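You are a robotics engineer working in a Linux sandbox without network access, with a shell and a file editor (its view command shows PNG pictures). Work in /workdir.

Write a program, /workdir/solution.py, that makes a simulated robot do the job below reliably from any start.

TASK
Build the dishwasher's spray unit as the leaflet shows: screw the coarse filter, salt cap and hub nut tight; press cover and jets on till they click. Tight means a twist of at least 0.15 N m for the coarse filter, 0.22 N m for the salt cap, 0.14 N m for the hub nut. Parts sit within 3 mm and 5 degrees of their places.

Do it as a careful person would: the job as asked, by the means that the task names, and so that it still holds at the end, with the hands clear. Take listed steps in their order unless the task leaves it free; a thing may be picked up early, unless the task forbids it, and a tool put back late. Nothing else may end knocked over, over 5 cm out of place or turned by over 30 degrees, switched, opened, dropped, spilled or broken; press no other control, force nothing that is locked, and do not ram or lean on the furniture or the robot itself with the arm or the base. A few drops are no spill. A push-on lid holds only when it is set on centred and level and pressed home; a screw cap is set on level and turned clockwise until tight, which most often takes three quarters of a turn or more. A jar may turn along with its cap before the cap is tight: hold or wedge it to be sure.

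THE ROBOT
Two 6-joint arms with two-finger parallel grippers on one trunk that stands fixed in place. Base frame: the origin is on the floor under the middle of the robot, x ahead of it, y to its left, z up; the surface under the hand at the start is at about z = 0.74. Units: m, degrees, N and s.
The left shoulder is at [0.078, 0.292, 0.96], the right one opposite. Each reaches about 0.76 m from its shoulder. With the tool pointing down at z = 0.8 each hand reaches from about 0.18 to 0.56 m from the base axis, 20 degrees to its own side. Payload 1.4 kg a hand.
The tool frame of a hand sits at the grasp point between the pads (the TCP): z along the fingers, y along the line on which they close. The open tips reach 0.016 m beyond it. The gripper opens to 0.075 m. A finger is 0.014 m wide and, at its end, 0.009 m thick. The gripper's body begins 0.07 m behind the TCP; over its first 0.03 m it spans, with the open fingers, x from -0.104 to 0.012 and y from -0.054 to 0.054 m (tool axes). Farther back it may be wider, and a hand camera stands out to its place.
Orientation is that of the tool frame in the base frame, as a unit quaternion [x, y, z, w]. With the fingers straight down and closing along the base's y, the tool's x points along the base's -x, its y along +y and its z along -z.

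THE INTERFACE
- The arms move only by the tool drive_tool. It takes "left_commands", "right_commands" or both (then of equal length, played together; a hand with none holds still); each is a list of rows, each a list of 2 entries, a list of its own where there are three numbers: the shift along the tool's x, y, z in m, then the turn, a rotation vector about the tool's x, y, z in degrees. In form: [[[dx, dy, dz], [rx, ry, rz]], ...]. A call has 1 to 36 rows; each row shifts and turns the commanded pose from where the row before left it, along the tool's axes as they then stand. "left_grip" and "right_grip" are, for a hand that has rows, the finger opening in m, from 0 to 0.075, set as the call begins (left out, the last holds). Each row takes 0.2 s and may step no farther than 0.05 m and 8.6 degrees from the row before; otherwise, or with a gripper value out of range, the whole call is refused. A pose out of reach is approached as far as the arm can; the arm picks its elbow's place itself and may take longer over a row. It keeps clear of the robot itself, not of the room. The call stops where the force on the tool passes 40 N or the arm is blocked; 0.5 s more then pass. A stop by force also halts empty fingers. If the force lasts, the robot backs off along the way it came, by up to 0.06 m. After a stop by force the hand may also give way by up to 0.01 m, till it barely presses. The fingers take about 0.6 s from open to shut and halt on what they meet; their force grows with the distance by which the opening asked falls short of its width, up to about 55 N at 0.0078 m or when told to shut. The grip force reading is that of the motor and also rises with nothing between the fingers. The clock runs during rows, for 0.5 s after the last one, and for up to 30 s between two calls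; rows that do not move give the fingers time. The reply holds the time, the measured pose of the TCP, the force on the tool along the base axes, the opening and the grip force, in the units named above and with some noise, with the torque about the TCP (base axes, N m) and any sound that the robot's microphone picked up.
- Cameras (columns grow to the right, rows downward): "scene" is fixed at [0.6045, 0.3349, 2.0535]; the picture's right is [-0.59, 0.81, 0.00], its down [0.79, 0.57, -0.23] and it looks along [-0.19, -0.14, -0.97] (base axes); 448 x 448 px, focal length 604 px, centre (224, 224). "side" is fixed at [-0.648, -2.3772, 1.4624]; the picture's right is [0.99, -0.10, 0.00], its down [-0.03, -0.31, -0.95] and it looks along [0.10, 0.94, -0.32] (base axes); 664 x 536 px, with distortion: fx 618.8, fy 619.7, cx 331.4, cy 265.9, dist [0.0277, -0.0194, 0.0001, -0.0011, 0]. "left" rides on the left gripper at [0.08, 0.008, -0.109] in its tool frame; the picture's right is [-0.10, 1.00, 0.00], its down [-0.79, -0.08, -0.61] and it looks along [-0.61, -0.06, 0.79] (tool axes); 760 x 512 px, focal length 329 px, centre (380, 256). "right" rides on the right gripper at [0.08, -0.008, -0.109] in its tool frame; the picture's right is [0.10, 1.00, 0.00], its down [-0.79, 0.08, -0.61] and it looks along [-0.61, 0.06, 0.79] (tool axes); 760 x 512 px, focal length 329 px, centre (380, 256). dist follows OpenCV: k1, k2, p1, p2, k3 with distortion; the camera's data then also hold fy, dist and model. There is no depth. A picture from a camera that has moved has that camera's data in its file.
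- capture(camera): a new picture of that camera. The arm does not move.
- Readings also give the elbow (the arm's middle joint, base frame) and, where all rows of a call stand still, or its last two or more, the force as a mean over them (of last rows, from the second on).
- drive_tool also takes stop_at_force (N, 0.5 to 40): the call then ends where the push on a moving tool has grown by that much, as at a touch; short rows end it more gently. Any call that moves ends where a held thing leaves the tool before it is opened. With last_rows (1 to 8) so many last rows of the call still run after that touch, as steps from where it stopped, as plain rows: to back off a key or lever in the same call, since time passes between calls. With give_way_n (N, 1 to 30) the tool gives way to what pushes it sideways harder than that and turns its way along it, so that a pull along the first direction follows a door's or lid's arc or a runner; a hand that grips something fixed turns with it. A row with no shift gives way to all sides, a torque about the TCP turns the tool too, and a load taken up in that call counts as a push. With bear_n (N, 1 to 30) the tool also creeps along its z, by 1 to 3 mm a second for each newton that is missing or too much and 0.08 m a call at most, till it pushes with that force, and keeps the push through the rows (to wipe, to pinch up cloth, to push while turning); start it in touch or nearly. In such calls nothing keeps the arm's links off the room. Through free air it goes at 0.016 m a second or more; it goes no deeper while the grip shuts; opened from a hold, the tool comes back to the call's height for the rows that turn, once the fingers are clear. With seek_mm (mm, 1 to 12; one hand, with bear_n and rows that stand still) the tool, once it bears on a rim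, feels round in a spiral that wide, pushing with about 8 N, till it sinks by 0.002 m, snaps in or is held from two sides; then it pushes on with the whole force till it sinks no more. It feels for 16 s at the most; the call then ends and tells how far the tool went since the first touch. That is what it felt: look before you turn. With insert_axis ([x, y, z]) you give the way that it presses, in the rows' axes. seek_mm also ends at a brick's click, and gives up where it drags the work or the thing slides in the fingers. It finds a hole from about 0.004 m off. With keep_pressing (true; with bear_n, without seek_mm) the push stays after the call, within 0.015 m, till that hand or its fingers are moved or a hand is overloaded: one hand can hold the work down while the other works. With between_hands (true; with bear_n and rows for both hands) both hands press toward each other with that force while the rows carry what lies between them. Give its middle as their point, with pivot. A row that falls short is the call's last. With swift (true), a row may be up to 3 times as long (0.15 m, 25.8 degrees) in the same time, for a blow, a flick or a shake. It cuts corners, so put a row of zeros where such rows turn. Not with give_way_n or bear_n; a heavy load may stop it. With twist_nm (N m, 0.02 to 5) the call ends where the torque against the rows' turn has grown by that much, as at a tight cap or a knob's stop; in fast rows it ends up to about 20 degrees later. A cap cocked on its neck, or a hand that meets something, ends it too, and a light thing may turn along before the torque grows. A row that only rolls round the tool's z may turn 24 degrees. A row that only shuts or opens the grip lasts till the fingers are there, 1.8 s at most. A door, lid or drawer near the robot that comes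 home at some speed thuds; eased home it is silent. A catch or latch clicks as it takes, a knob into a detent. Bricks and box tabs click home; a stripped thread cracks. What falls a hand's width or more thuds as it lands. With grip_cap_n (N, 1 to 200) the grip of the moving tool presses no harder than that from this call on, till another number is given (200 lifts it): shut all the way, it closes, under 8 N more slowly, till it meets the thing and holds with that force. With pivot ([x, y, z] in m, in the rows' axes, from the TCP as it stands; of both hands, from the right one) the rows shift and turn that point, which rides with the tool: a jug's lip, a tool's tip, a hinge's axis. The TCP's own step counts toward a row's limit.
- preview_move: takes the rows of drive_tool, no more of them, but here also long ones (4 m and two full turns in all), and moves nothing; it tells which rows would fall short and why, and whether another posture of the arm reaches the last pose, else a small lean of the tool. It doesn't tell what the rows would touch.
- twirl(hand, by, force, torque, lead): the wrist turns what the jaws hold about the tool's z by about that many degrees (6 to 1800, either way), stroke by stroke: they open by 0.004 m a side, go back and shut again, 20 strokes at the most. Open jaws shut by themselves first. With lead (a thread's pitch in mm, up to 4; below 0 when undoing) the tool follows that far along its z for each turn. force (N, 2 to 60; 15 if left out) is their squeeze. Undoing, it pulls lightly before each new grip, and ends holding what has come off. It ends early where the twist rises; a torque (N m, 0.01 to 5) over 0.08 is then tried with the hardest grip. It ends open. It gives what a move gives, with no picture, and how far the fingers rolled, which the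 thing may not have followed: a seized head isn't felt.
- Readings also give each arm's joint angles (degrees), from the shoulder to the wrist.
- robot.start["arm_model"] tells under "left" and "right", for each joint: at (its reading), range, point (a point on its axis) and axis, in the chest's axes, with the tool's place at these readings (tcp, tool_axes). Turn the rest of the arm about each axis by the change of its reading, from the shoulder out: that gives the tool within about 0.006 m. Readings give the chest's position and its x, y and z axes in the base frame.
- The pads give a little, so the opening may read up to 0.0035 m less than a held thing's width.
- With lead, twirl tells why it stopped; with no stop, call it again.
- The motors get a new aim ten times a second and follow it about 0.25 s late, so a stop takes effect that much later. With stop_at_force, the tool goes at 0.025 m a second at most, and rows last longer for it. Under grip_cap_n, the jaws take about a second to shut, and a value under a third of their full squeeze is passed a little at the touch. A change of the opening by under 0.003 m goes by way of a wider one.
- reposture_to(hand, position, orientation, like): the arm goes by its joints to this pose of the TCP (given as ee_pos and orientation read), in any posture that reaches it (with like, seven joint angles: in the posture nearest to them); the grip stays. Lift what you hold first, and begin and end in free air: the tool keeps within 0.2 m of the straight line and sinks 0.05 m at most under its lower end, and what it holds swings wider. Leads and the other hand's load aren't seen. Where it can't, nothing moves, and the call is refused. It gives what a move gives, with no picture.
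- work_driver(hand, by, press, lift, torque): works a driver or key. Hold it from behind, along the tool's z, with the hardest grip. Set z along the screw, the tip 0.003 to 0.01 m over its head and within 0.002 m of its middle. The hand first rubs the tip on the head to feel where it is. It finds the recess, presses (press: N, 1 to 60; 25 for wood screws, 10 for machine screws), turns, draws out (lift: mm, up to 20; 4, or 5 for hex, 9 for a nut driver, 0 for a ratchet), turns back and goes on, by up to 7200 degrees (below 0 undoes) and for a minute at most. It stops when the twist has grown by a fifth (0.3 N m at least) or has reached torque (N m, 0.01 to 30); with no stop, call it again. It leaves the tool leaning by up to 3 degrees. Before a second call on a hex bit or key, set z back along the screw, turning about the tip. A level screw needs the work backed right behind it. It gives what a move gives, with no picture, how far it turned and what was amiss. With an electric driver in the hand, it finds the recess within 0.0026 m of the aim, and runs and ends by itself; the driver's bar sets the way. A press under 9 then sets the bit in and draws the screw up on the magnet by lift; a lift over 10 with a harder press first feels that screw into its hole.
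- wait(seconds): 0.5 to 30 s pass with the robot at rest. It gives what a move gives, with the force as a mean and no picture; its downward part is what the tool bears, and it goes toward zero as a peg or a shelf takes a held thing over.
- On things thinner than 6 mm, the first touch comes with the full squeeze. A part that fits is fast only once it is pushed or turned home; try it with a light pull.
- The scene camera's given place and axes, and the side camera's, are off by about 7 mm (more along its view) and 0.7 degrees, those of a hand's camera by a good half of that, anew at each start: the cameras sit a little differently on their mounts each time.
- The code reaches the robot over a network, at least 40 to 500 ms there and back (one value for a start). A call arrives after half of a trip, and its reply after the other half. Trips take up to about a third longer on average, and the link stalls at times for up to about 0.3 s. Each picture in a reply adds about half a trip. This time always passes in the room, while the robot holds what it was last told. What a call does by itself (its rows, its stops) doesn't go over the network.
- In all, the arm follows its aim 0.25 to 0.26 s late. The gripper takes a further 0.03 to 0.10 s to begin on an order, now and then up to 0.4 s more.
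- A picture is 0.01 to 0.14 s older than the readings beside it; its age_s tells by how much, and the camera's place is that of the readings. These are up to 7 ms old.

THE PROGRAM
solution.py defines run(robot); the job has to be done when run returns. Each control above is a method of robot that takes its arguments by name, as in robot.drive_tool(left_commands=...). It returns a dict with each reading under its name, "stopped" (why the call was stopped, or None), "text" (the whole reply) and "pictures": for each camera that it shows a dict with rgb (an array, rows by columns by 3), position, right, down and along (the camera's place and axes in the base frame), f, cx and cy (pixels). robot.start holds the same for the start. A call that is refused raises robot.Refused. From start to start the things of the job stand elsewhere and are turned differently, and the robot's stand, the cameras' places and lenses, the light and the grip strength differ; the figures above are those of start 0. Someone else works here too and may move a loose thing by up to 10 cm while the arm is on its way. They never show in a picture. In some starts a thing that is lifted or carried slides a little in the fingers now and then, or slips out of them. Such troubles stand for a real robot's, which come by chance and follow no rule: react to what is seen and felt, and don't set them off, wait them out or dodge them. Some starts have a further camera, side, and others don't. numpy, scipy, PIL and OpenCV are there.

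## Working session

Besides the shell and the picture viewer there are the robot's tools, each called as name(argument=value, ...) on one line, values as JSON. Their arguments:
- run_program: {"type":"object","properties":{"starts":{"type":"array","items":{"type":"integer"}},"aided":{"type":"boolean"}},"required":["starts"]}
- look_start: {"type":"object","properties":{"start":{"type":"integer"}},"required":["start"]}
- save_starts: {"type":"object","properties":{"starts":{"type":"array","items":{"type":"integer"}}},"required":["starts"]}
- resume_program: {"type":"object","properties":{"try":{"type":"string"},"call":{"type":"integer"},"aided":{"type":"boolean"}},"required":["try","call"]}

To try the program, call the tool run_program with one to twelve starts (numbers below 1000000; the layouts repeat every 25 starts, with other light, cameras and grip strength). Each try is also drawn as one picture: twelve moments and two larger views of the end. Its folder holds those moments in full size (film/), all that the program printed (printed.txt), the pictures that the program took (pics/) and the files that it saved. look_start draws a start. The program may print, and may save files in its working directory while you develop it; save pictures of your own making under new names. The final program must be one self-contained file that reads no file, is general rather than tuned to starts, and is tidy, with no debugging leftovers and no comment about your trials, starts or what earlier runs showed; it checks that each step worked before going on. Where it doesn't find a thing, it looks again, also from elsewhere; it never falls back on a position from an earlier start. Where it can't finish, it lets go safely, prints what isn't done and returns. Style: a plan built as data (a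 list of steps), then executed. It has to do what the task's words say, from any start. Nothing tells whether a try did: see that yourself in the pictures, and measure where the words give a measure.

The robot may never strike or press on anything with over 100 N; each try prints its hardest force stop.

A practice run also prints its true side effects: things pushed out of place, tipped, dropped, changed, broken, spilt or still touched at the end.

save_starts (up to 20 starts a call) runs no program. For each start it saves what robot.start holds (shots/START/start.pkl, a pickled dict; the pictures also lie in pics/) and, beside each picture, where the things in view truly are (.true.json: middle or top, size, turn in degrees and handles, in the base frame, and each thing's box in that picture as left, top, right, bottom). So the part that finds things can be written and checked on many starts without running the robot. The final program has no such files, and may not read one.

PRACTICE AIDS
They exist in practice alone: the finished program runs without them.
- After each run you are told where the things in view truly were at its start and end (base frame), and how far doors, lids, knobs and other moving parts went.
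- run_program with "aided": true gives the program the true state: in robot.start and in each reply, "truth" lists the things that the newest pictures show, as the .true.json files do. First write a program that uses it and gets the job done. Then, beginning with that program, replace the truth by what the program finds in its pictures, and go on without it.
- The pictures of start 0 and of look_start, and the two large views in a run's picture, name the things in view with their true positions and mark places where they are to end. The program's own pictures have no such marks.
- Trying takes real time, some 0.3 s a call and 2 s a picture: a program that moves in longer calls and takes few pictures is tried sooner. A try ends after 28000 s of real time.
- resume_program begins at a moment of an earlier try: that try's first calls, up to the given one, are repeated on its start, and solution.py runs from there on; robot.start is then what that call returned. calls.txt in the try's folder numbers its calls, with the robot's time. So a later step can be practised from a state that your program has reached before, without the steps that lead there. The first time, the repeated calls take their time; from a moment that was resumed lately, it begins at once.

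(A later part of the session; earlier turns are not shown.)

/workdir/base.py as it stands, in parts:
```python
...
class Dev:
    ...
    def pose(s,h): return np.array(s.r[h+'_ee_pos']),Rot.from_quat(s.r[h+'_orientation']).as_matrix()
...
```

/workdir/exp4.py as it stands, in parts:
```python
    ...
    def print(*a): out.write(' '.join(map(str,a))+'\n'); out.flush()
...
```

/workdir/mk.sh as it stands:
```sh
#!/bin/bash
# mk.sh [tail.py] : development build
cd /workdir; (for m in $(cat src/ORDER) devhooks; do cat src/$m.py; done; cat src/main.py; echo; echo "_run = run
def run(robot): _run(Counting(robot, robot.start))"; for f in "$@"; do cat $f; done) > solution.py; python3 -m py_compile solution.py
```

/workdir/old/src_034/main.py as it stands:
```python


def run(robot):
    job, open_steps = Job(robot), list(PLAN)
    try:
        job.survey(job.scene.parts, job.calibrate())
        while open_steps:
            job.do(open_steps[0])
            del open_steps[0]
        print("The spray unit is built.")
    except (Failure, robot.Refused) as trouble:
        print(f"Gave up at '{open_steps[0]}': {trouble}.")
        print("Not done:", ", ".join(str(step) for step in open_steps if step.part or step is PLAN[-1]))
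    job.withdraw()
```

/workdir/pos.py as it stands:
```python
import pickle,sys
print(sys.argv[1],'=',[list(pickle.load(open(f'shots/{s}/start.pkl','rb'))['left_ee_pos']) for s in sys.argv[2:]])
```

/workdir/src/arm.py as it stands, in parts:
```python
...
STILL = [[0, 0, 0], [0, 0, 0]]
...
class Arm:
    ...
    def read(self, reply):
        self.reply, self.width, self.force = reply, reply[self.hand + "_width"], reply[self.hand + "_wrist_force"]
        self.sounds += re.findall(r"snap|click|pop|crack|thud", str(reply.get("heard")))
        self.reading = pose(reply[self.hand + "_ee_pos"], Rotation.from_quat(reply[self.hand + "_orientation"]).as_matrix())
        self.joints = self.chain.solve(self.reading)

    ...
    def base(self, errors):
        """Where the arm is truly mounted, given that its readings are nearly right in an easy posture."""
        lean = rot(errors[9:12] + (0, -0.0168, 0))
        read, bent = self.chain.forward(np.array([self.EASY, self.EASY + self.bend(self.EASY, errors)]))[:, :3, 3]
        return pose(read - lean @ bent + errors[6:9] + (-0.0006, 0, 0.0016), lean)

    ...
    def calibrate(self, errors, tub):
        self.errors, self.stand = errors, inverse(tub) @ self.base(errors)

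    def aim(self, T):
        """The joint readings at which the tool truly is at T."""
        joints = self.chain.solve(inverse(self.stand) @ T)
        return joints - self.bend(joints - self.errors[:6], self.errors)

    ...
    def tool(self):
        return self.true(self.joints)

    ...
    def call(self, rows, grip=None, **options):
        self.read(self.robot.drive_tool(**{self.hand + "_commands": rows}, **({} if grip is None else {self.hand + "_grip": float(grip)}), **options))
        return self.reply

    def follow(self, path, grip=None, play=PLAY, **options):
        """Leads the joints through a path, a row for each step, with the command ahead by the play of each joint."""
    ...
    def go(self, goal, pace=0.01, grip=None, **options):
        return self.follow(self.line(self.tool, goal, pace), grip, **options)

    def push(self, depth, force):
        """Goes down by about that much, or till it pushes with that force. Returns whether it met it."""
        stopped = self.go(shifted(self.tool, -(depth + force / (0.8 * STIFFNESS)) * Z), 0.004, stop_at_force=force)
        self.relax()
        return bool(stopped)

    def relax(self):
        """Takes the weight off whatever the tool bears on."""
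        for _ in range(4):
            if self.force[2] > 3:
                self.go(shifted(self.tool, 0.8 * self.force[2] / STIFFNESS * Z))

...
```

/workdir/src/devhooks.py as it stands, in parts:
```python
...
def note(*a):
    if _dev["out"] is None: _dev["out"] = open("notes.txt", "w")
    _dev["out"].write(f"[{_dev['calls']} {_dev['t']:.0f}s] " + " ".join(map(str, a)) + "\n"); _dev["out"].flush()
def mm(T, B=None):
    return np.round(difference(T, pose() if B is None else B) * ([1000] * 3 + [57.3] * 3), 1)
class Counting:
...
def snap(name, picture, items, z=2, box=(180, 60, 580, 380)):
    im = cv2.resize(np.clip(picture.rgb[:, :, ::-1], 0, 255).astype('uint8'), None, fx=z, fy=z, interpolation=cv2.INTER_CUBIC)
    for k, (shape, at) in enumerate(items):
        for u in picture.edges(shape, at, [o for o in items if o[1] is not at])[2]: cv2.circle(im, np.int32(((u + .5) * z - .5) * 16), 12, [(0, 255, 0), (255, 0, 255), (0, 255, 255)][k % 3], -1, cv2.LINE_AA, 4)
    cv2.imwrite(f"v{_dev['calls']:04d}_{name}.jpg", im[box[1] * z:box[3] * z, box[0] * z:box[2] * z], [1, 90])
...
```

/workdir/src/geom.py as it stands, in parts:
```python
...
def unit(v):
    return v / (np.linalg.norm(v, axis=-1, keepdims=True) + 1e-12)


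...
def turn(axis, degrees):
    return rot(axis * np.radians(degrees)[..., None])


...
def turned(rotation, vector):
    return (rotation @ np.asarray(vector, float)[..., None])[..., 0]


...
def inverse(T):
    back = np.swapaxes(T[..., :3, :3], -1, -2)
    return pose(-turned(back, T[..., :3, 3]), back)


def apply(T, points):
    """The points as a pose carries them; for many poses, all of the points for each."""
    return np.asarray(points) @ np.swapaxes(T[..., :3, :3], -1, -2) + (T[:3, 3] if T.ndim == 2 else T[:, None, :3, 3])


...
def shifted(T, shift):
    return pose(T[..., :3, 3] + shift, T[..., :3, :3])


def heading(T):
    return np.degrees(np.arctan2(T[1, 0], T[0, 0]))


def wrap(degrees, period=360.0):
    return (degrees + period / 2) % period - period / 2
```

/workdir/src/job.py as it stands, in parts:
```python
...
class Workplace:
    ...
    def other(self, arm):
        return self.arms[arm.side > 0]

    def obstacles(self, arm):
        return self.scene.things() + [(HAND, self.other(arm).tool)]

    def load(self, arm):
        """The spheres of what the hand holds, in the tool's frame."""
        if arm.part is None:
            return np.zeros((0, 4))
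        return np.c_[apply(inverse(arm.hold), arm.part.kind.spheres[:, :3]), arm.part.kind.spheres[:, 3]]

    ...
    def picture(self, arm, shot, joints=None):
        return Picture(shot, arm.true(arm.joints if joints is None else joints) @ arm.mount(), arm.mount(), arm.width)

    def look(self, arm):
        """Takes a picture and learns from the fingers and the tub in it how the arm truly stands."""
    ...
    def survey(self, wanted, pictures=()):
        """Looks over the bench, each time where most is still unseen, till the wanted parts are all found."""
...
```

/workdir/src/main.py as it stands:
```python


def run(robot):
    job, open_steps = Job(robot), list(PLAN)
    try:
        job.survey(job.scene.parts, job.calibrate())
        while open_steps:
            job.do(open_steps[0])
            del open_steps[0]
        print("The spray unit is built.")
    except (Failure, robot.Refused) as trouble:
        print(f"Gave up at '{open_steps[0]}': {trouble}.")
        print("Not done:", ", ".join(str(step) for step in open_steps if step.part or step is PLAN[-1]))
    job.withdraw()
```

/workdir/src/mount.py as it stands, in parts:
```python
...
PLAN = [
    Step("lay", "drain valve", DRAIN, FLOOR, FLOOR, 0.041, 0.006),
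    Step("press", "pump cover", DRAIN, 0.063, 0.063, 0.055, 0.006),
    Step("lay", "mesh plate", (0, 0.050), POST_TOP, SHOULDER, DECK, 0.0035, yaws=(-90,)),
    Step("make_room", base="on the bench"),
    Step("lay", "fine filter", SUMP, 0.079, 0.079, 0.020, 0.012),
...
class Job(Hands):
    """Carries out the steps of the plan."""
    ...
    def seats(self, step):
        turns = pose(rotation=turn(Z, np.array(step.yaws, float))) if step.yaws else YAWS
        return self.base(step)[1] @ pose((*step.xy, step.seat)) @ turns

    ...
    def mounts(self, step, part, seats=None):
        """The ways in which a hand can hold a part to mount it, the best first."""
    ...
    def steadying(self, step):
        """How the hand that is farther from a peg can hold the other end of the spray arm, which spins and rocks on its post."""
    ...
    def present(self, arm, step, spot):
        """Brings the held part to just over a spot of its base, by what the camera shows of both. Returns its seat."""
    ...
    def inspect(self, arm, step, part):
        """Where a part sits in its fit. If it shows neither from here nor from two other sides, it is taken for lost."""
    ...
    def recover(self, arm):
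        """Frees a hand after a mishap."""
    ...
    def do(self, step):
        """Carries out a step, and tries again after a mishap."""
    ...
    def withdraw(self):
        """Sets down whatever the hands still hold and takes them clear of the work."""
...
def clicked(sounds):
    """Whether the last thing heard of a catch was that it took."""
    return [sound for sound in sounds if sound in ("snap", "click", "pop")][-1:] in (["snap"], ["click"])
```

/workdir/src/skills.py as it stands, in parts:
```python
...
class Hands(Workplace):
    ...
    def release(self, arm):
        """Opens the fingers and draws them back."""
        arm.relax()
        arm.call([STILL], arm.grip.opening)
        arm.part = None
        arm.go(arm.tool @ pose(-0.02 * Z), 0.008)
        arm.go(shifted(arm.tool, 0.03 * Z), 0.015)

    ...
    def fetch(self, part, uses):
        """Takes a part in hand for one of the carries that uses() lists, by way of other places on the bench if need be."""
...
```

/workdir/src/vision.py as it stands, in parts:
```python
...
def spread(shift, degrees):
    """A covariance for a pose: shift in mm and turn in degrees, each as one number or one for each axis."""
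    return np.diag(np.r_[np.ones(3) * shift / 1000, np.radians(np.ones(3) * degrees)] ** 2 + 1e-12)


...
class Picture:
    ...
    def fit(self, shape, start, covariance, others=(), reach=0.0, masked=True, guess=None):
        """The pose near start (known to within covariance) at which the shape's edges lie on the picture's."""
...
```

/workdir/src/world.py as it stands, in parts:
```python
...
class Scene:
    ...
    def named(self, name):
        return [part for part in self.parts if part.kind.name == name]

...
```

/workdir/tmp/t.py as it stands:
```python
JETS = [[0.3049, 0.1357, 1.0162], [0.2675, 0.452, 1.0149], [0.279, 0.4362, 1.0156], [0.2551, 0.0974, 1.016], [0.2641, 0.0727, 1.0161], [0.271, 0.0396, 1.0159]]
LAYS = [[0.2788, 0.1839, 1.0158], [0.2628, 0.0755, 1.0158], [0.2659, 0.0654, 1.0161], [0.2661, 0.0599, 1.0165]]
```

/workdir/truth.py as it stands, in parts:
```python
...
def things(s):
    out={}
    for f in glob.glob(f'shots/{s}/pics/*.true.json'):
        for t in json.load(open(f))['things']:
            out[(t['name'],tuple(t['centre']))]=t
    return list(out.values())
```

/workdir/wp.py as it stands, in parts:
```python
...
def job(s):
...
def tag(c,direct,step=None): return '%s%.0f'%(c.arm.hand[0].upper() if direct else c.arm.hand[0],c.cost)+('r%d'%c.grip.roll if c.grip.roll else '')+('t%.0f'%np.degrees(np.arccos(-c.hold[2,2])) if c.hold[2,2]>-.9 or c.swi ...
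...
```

```bash
cd /workdir; cat > an45.py <<'EOF'
from wp import *
for s in map(int,sys.argv[1:]):
    w=job(s); print(s,np.round(w.calibration.place,3),end=' ')
    for p in w.scene.parts: p.pose=None
    for step in PLAN[12:16]:
        try:
            h=w.steadying(step); m=w.mounts(step,w.scene.named(step.part)[0])
            print('| hold',tag(h,True),h.grip.xy[0],'mount',[tag(c,True) for c in m[:1]],end=' ')
        except Failure as f: print('|',f,end=' ')
    print()
EOF
python3 an45.py $(seq 0 24)
```

```text
0 [0.36 0.18 0.  ] | hold R4 -0.13 mount ['L0'] | hold L2 0.13 mount ['R1'] | hold R4 -0.13 mount ['L0'] | hold L3 0.13 mount ['R3'] 
1 [0.36 0.18 0.  ] | hold R4 -0.13 mount ['L0'] | hold L2 0.13 mount ['R1'] | hold R4 -0.13 mount ['L0'] | hold L3 0.13 mount ['R3'] 
2 [0.31 0.18 0.  ] | hold R3 -0.13 mount ['L0'] | hold L2 0.13 mount ['R0'] | hold R3 -0.13 mount ['L0'] | hold L3 0.13 mount ['R1'] 
3 [0.46 0.09 0.  ] | hold R5 -0.13 mount ['L0'] | hold L2 0.13 mount ['R1'] | hold R5 -0.13 mount ['L1'] | hold L3 0.13 mount ['R2'] 
4 [0.31 0.04 0.  ] | hold R2 -0.13 mount ['L0'] | hold L2 0.13 mount ['R0'] | hold R3 -0.13 mount ['L0'] | hold L3 0.13 mount ['R0'] 
5 [0.36 0.14 0.  ] | hold R3 -0.13 mount ['L0'] | hold L2 0.13 mount ['R0'] | hold R3 -0.13 mount ['L0'] | hold L3 0.13 mount ['R1'] 
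6 [0.31 0.09 0.  ] | hold R2 -0.13 mount ['L0'] | hold L2 0.13 mount ['R0'] | hold R3 -0.13 mount ['L0'] | hold L3 0.13 mount ['R1'] 
7 [0.41 0.09 0.  ] | hold R3 -0.13 mount ['L0'] | hold L2 0.13 mount ['R0'] | hold R3 -0.13 mount ['L0'] | hold L3 0.13 mount ['R1'] 
8 [0.41 0.18 0.  ] | hold R5 -0.13 mount ['L0'] | hold L2 0.13 mount ['R1'] | hold R5 -0.13 mount ['L0'] | hold L3 0.13 mount ['R5'] 
9 [0.41 0.14 0.  ] | hold R4 -0.13 mount ['L0'] | hold L2 0.13 mount ['R1'] | hold R4 -0.13 mount ['L0'] | hold L3 0.13 mount ['R2'] 
10 [0.31 0.09 0.  ] | hold R2 -0.13 mount ['L0'] | hold L2 0.13 mount ['R0'] | hold R3 -0.13 mount ['L0'] | hold L3 0.13 mount ['R1'] 
11 [0.41 0.09 0.  ] | hold R3 -0.13 mount ['L0'] | hold L2 0.13 mount ['R0'] | hold R3 -0.13 mount ['L0'] | hold L3 0.13 mount ['R1'] 
12 [0.41 0.09 0.  ] | hold R3 -0.13 mount ['L0'] | hold L2 0.13 mount ['R0'] | hold R3 -0.13 mount ['L0'] | hold L3 0.13 mount ['R1'] 
13 [0.31 0.18 0.  ] | hold R3 -0.13 mount ['L0'] | hold L2 0.13 mount ['R0'] | hold R3 -0.13 mount ['L0'] | hold L3 0.13 mount ['R1'] 
14 [0.41 0.14 0.  ] | hold R4 -0.13 mount ['L0'] | hold L2 0.13 mount ['R1'] | hold R4 -0.13 mount ['L0'] | hold L3 0.13 mount ['R2'] 
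15 [0.41 0.09 0.  ] | hold R3 -0.13 mount ['L0'] | hold L2 0.13 mount ['R0'] | hold R3 -0.13 mount ['L0'] | hold L3 0.13 mount ['R1'] 
16 [0.46 0.14 0.  ] | hold R6 -0.13 mount ['L0'] | hold L2 0.13 mount ['R1'] | hold R6 -0.13 mount ['L0'] | hold L3 0.13 mount ['R6'] 
17 [0.41 0.18 0.  ] | hold R5 -0.13 mount ['L0'] | hold L2 0.13 mount ['R1'] | hold R5 -0.13 mount ['L0'] | hold L3 0.13 mount ['R5'] 
18 [0.31 0.09 0.  ] | hold R2 -0.13 mount ['L0'] | hold L2 0.13 mount ['R0'] | hold R3 -0.13 mount ['L0'] | hold L3 0.13 mount ['R1'] 
19 [ 0.41  0.18 -0.4 ] | hold R5 -0.13 mount ['L0'] | hold L2 0.13 mount ['R1'] | hold R5 -0.13 mount ['L0'] | hold L3 0.13 mount ['R5'] 
20 [0.41 0.09 0.  ] | hold R3 -0.13 mount ['L0'] | hold L2 0.13 mount ['R0'] | hold R3 -0.13 mount ['L0'] | hold L3 0.13 mount ['R1'] 
21 [0.36 0.14 0.  ] | hold R3 -0.13 mount ['L0'] | hold L2 0.13 mount ['R0'] | hold R3 -0.13 mount ['L0'] | hold L3 0.13 mount ['R1'] 
22 [  0.42  -0.16 -45.  ] | hold R2 -0.13 mount ['L21t34'] | no hand can hold the spray arm | hold R3 -0.13 mount ['L21t34'] | no hand can hold the spray arm 
23 [0.41 0.04 0.  ] | hold R2 -0.13 mount ['L0'] | hold L2 0.13 mount ['R0'] | hold R3 -0.13 mount ['L0'] | hold L3 0.13 mount ['R1'] 
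24 [0.36 0.14 0.  ] | hold R3 -0.13 mount ['L0'] | hold L2 0.13 mount ['R0'] | hold R3 -0.13 mount ['L0'] | hold L3 0.13 mount ['R1'] 
```

```bash
cd /workdir; python3 - <<'EOF'
from dev import *
f=sorted(glob.glob('runs/033_start22/look_*.pkl'))[-1]; d=pickle.load(open(f,'rb')); print(d['tub'][:2,3],heading(d['tub']))
EOF
ls shots/22/pics; cat truth.py
```

```text
[ 0.42 -0.16] -45.05381686451892
000_left.json
000_left.png
000_left.true.json
000_right.json
000_right.png
000_right.true.json
000_scene.json
000_scene.png
000_scene.true.json
000_side.json
000_side.png
000_side.true.json
import json,glob,pickle,numpy as np
def things(s):
    out={}
    for f in glob.glob(f'shots/{s}/pics/*.true.json'):
        for t in json.load(open(f))['things']:
            out[(t['name'],tuple(t['centre']))]=t
    return list(out.values())
```

View /workdir/runs/033_start22/film.png

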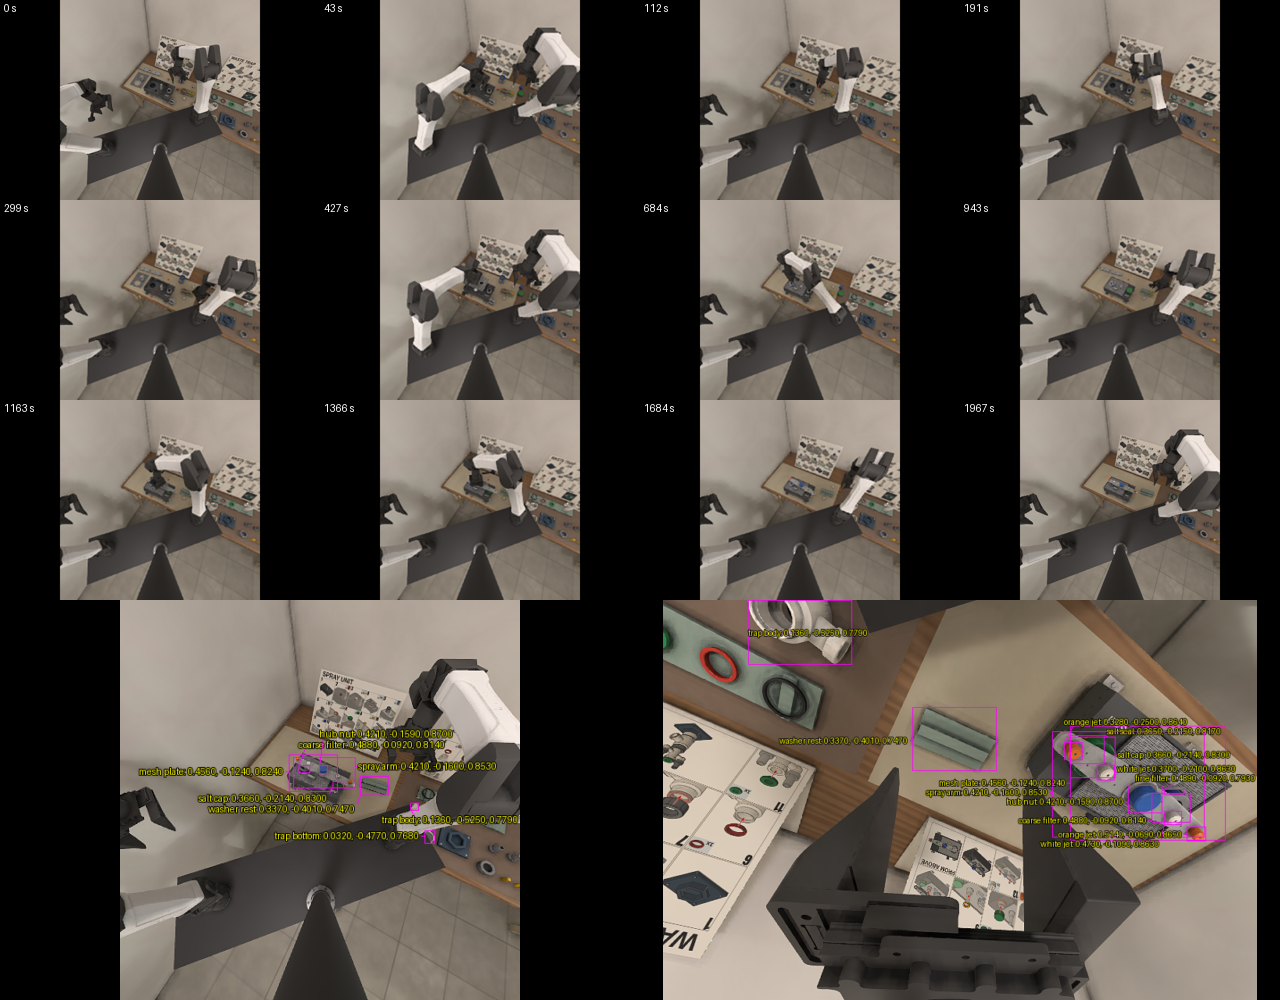

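```bash
cd /workdir; cat > exp15.py <<'EOF'
def rel_of(arm, seat): return np.round((arm.held - seat)[:3, 3] @ np.c_[unit(arm.tool[:3, 0] * (1, 1, 0)), arm.tool[:3, 1], Z] * 1000, 1)

def jet_probe(w):
    w.survey(w.scene.parts, w.calibrate())
    for s in PLAN[:8]:
        if s.part: w.placed[s] = object()
    for step in PLAN[8:12]: w.do(step)
    spray = w.scene.named('spray arm')[0]
    n = 0
    for st in PLAN[12:16]:
        for tries in range(4):
            try:
                parts = [p for p in w.scene.named(st.part) if p.loose]; w.survey(parts)
                part = min(parts, key=lambda part: np.linalg.norm(part.pose[:3, 3] - w.seats(st)[0, :3, 3]))
                carry = w.fetch(part, lambda: w.mounts(st, part)); break
            except Failure as f:
                note("FAILURE", f)
                for a in w.arms: w.recover(a)
        arm, spot = carry.arm, inverse(w.base(st)[1]) @ shifted(carry.target, -0.003 * Z); helper = w.other(arm)
        def see(base, seat, name=None):
            pic = w.picture(arm, w.look(arm)); others = [(arm.part.kind.shape, arm.held)] + w.obstacles(arm)[-1:] + w.scene.things(spray)[:1]
            fits = [pic.fit(spray.kind.shape, base @ pose(rotation=turn(Z, float(a))), spread(0.7, (2, 2, 2)), others, reach=8) for a in (0, -3, 3)]
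            sp = max(fits, key=lambda f: f.count)
            peg = apply(sp.pose, (*st.xy, st.seat)); axes = np.c_[unit(arm.tool[:3, 0] * (1, 1, 0)), arm.tool[:3, 1], Z] * 1000
            if name: snap(name, pic, [(arm.part.kind.shape, arm.held), (spray.kind.shape, sp.pose)], 2, (280, 130, 480, 280))
            return '<%.2f yaw %.1f peg%s jet%s>' % (sp.share, wrap(heading(sp.pose) - heading(base)), np.round((peg - seat[:3, 3]) @ axes, 1), rel_of(arm, seat))
        for k in range(12):
            variant = n % 3; n += 1
            seat = w.present(arm, st, spot); base = w.base(st)[1]
            def at(h): return shifted(seat, (5 + h) / 1000 * Z) @ arm.hold
            arm.sounds.clear(); log = [rel_of(arm, seat)]
            helper.read(arm.reply); h0 = helper.tool
            def state(tag):
                helper.read(arm.reply); log.append('%s%s%s h%s' % (tag, '!' * clicked(arm.sounds), rel_of(arm, seat), mm(helper.tool, h0)[:3]))
            if variant == 0:
                arm.push(0.007, 8); state('P8')
            else:
                goal = at(-6 if variant == 1 else -11)
                arm.go(goal, 0.003); state('go')
                for radius in 0.001, 0.002:
                    if clicked(arm.sounds): break
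                    short = arm.tool[2, 3] - goal[2, 3]
                    circle = turned(turn(Z, np.arange(0, 721, 45.0)), radius * X)
                    arm.follow(arm.aim(shifted(goal, np.vstack([circle, 0 * X]) + short * Z))); state('c')
            for force in 15, 22:
                if not clicked(arm.sounds): arm.push(0.004, force); state('P%d' % force)
            first = clicked(arm.sounds)
            if not first:
                log.append(see(base, seat, 'miss'))
                arm.call([STILL] * 3, bear_n=18, seek_mm=4, insert_axis=(-arm.tool[2, :3]).tolist()); state('seek')
            arm.relax()
            note('TRIAL', st.xy[0], variant, 'FIRST' if first else 'LATER' if clicked(arm.sounds) else 'MISS', *log)
            if k >= 3 and clicked(arm.sounds): break
            for _ in range(8):
                arm.call([[(arm.tool[:3, :3].T @ (8 / 3000 * Z)).tolist(), [0, 0, 0]]] * 3)
                if rel_of(arm, seat)[2] > 14: break
            arm.leaning = np.sign(arm.aim(shifted(arm.tool, .01 * Z)) - arm.aim(arm.tool))
            if not arm.gripping or rel_of(arm, seat)[2] < 8: note('lost'); return
        else: return note('gave up')
        w.placed[st], part.pose = part, pose(apply(w.base(st)[1], (*st.xy, st.seat)))
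        w.release(arm); helper.read(arm.reply); w.release(helper); w.busy = arm
        w.inspect(arm, st, part)
    w.do(PLAN[16]); w.withdraw()

_full = run
def run(robot):
    x = robot.start["left_ee_pos"]
    for probe, places in (jet_probe, JETS),:
        if any(np.allclose(x, y, atol=0.001) for y in places):
            try: return probe(Job(Counting(robot, robot.start)))
            except Failure as f: return print('probe failed', f)
    _full(robot)
EOF
python3 pos.py JETS 2 24 13 7 > tmp/t.py; ./mk.sh exp15.py tmp/t.py
```

```text
(no output)
```

run_program(starts=[2,24,13,7])

```text
start 2: the program ran to its end; ended at 1350 s after 722 calls; force stops 0; side effects: none; picture: runs/035_start2/film.png
truly, at the start (base frame, m): drain valve middle [0.325, -0.035, 0.751], turned 83.0 degrees; mesh plate middle [0.348, 0.451, 0.749], turned -80.0 degrees; fine filter middle [0.469, 0.171, 0.773], turned -165.0 degrees; salt seal middle [0.415, -0.057, 0.756], turned -106.0 degrees; bearing washer middle [0.394, -0.128, 0.757], turned -106.0 degrees; spray arm middle [0.525, 0.412, 0.749], turned 79.0 degrees; pump cover middle [0.319, 0.061, 0.748], turned 5.0 degrees; coarse filter middle [0.532, -0.132, 0.768], turned 3.0 degrees; salt cap middle [0.533, -0.016, 0.75], turned 79.0 degrees; hub nut middle [0.315, -0.161, 0.749], turned 168.0 degrees; orange jet middle [0.521, 0.075, 0.748], turned -19.0 degrees; white jet middle [0.417, -0.182, 0.746], turned -5.0 degrees; white jet middle [0.242, -0.15, 0.746], turned 67.0 degrees; crumb catcher middle [0.26, -0.225, 0.765], turned -90.0 degrees; trap body middle [0.368, -0.275, 0.779], turned 80.0 degrees; washer rest middle [0.406, -0.087, 0.747], turned -106.0 degrees
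truly, at the end (base frame, m): drain valve middle [0.325, -0.035, 0.751], turned 83.0 degrees; mesh plate middle [0.348, 0.451, 0.749], turned -80.0 degrees; fine filter middle [0.469, 0.171, 0.773], turned -165.0 degrees; salt seal middle [0.415, -0.056, 0.756], turned -106.0 degrees; spray arm middle [0.31, 0.185, 0.853], turned 90.0 degrees; pump cover middle [0.319, 0.061, 0.748], turned 5.0 degrees; coarse filter middle [0.532, -0.132, 0.768], turned 3.0 degrees; salt cap middle [0.533, -0.016, 0.75], turned 79.0 degrees; hub nut middle [0.31, 0.185, 0.87], turned -5.0 degrees; orange jet middle [0.31, 0.055, 0.865], turned 20.0 degrees; white jet middle [0.309, 0.257, 0.863], turned 124.0 degrees; white jet middle [0.31, 0.113, 0.863], turned 168.0 degrees; trap bottom middle [0.26, -0.315, 0.768], turned -78.0 degrees; trap body middle [0.368, -0.275, 0.779], turned 80.0 degrees; crumb catcher middle [0.26, -0.225, 0.765], turned -90.0 degrees; cone washer middle [0.485, -0.375, 0.752], turned -90.0 degrees

start 24: the program ran to its end; ended at 1519 s after 737 calls; force stops 0; side effects: none; picture: runs/035_start24/film.png
truly, at the start (base frame, m): drain valve middle [0.394, -0.151, 0.751], turned 110.0 degrees; mesh plate middle [0.318, 0.418, 0.749], turned 96.0 degrees; fine filter middle [0.546, 0.1, 0.773], turned 1.0 degrees; salt seal middle [0.419, -0.025, 0.756], turned -105.0 degrees; bearing washer middle [0.4, -0.097, 0.757], turned -105.0 degrees; spray arm middle [0.56, 0.325, 0.749], turned -92.0 degrees; pump cover middle [0.311, -0.118, 0.748], turned 8.0 degrees; coarse filter middle [0.476, 0.331, 0.768], turned 174.0 degrees; salt cap middle [0.517, 0.011, 0.75], turned -92.0 degrees; hub nut middle [0.591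, -0.095, 0.749], turned 28.0 degrees; orange jet middle [0.512, -0.105, 0.748], turned 54.0 degrees; white jet middle [0.296, -0.053, 0.746], turned -35.0 degrees; white jet middle [0.533, -0.185, 0.746], turned 164.0 degrees; crumb catcher middle [0.31, -0.275, 0.765], turned -90.0 degrees; washer rest middle [0.411, -0.056, 0.747], turned -105.0 degrees; trap body middle [0.418, -0.325, 0.779], turned 80.0 degrees
truly, at the end (base frame, m): drain valve middle [0.394, -0.151, 0.751], turned 110.0 degrees; mesh plate middle [0.318, 0.418, 0.749], turned 96.0 degrees; fine filter middle [0.546, 0.1, 0.773], turned 1.0 degrees; salt seal middle [0.419, -0.025, 0.756], turned -105.0 degrees; bearing washer middle [0.36, 0.136, 0.841], turned 158.0 degrees; spray arm middle [0.36, 0.136, 0.853], turned -90.0 degrees; pump cover middle [0.311, -0.118, 0.748], turned 8.0 degrees; coarse filter middle [0.476, 0.331, 0.768], turned 174.0 degrees; salt cap middle [0.517, 0.011, 0.75], turned -92.0 degrees; hub nut middle [0.36, 0.135, 0.87], turned 52.0 degrees; orange jet middle [0.359, 0.006, 0.864], turned -126.0 degrees; white jet middle [0.36, 0.208, 0.863], turned 8.0 degrees; white jet middle [0.359, 0.064, 0.863], turned -172.0 degrees; trap bottom middle [0.31, -0.365, 0.768], turned -78.0 degrees; crumb catcher middle [0.31, -0.275, 0.765], turned -90.0 degrees; trap body middle [0.418, -0.325, 0.779], turned 80.0 degrees

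start 13: the program ran to its end; ended at 1350 s after 747 calls; force stops 0; side effects: none; picture: runs/035_start13/film.png
truly, at the start (base frame, m): drain valve middle [0.457, 0.042, 0.751], turned -80.0 degrees; mesh plate middle [0.342, 0.46, 0.749], turned 35.0 degrees; fine filter middle [0.262, -0.069, 0.773], turned 166.0 degrees; salt seal middle [0.403, -0.02, 0.756], turned -83.0 degrees; bearing washer middle [0.413, -0.094, 0.757], turned -83.0 degrees; spray arm middle [0.532, 0.318, 0.749], turned -92.0 degrees; pump cover middle [0.312, -0.158, 0.748], turned 102.0 degrees; coarse filter middle [0.526, 0.101, 0.768], turned -104.0 degrees; salt cap middle [0.53, -0.052, 0.75], turned 69.0 degrees; hub nut middle [0.452, -0.157, 0.749], turned 7.0 degrees; orange jet middle [0.434, 0.228, 0.748], turned -180.0 degrees; white jet middle [0.327, 0.062, 0.746], turned -46.0 degrees; white jet middle [0.237, -0.157, 0.746], turned 15.0 degrees; crumb catcher middle [0.26, -0.225, 0.765], turned -90.0 degrees; trap body middle [0.368, -0.275, 0.779], turned 80.0 degrees; washer rest middle [0.407, -0.052, 0.747], turned -83.0 degrees
truly, at the end (base frame, m): drain valve middle [0.457, 0.042, 0.751], turned -80.0 degrees; mesh plate middle [0.342, 0.46, 0.749], turned 35.0 degrees; fine filter middle [0.262, -0.069, 0.773], turned 166.0 degrees; salt seal middle [0.403, -0.02, 0.756], turned -83.0 degrees; spray arm middle [0.31, 0.185, 0.853], turned -90.0 degrees; pump cover middle [0.312, -0.158, 0.748], turned 102.0 degrees; coarse filter middle [0.526, 0.101, 0.768], turned -104.0 degrees; salt cap middle [0.53, -0.052, 0.75], turned 69.0 degrees; hub nut middle [0.31, 0.185, 0.87], turned -157.0 degrees; orange jet middle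 [0.31, 0.055, 0.864], turned 155.0 degrees; white jet middle [0.311, 0.257, 0.862], turned -17.0 degrees; white jet middle [0.31, 0.113, 0.863], turned 123.0 degrees; trap bottom middle [0.26, -0.315, 0.768], turned -78.0 degrees; trap body middle [0.368, -0.275, 0.779], turned 80.0 degrees; crumb catcher middle [0.26, -0.225, 0.765], turned -90.0 degrees; cone washer middle [0.485, -0.375, 0.752], turned -90.0 degrees

start 7: the program ran to its end; ended at 1393 s after 828 calls; force stops 0; side effects: none; picture: runs/035_start7/film.png
truly, at the start (base frame, m): drain valve middle [0.546, -0.075, 0.751], turned -20.0 degrees; mesh plate middle [0.389, 0.328, 0.749], turned -102.0 degrees; fine filter middle [0.629, -0.019, 0.773], turned 4.0 degrees; salt seal middle [0.48, -0.118, 0.756], turned -90.0 degrees; bearing washer middle [0.48, -0.192, 0.757], turned -90.0 degrees; spray arm middle [0.581, 0.282, 0.749], turned -100.0 degrees; pump cover middle [0.542, 0.005, 0.748], turned 175.0 degrees; coarse filter middle [0.332, -0.112, 0.768], turned 176.0 degrees; salt cap middle [0.583, -0.271, 0.75], turned -34.0 degrees; hub nut middle [0.314, -0.195, 0.749], turned 26.0 degrees; orange jet middle [0.377, -0.171, 0.748], turned -4.0 degrees; orange jet middle [0.554, -0.133, 0.748], turned -116.0 degrees; white jet middle [0.648, -0.128, 0.746], turned -159.0 degrees; white jet middle [0.415, -0.06, 0.746], turned -141.0 degrees; crumb catcher middle [0.36, -0.325, 0.765], turned -90.0 degrees; washer rest middle [0.48, -0.15, 0.747], turned -90.0 degrees
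truly, at the end (base frame, m): drain valve middle [0.546, -0.075, 0.751], turned -20.0 degrees; mesh plate middle [0.389, 0.328, 0.749], turned -102.0 degrees; fine filter middle [0.629, -0.019, 0.773], turned 4.0 degrees; salt seal middle [0.48, -0.118, 0.756], turned -90.0 degrees; bearing washer middle [0.41, 0.086, 0.841], turned -86.0 degrees; spray arm middle [0.41, 0.086, 0.853], turned -90.0 degrees; pump cover middle [0.542, 0.005, 0.748], turned 175.0 degrees; coarse filter middle [0.332, -0.112, 0.768], turned 176.0 degrees; salt cap middle [0.583, -0.271, 0.75], turned -34.0 degrees; hub nut middle [0.41, 0.085, 0.87], turned 19.0 degrees; orange jet middle [0.409, -0.044, 0.864], turned 71.0 degrees; white jet middle [0.409, 0.014, 0.863], turned 123.0 degrees; white jet middle [0.41, 0.158, 0.863], turned -122.0 degrees; trap bottom middle [0.36, -0.415, 0.768], turned -78.0 degrees; crumb catcher middle [0.36, -0.325, 0.765], turned -90.0 degrees; trap body middle [0.468, -0.375, 0.779], turned 80.0 degrees
```

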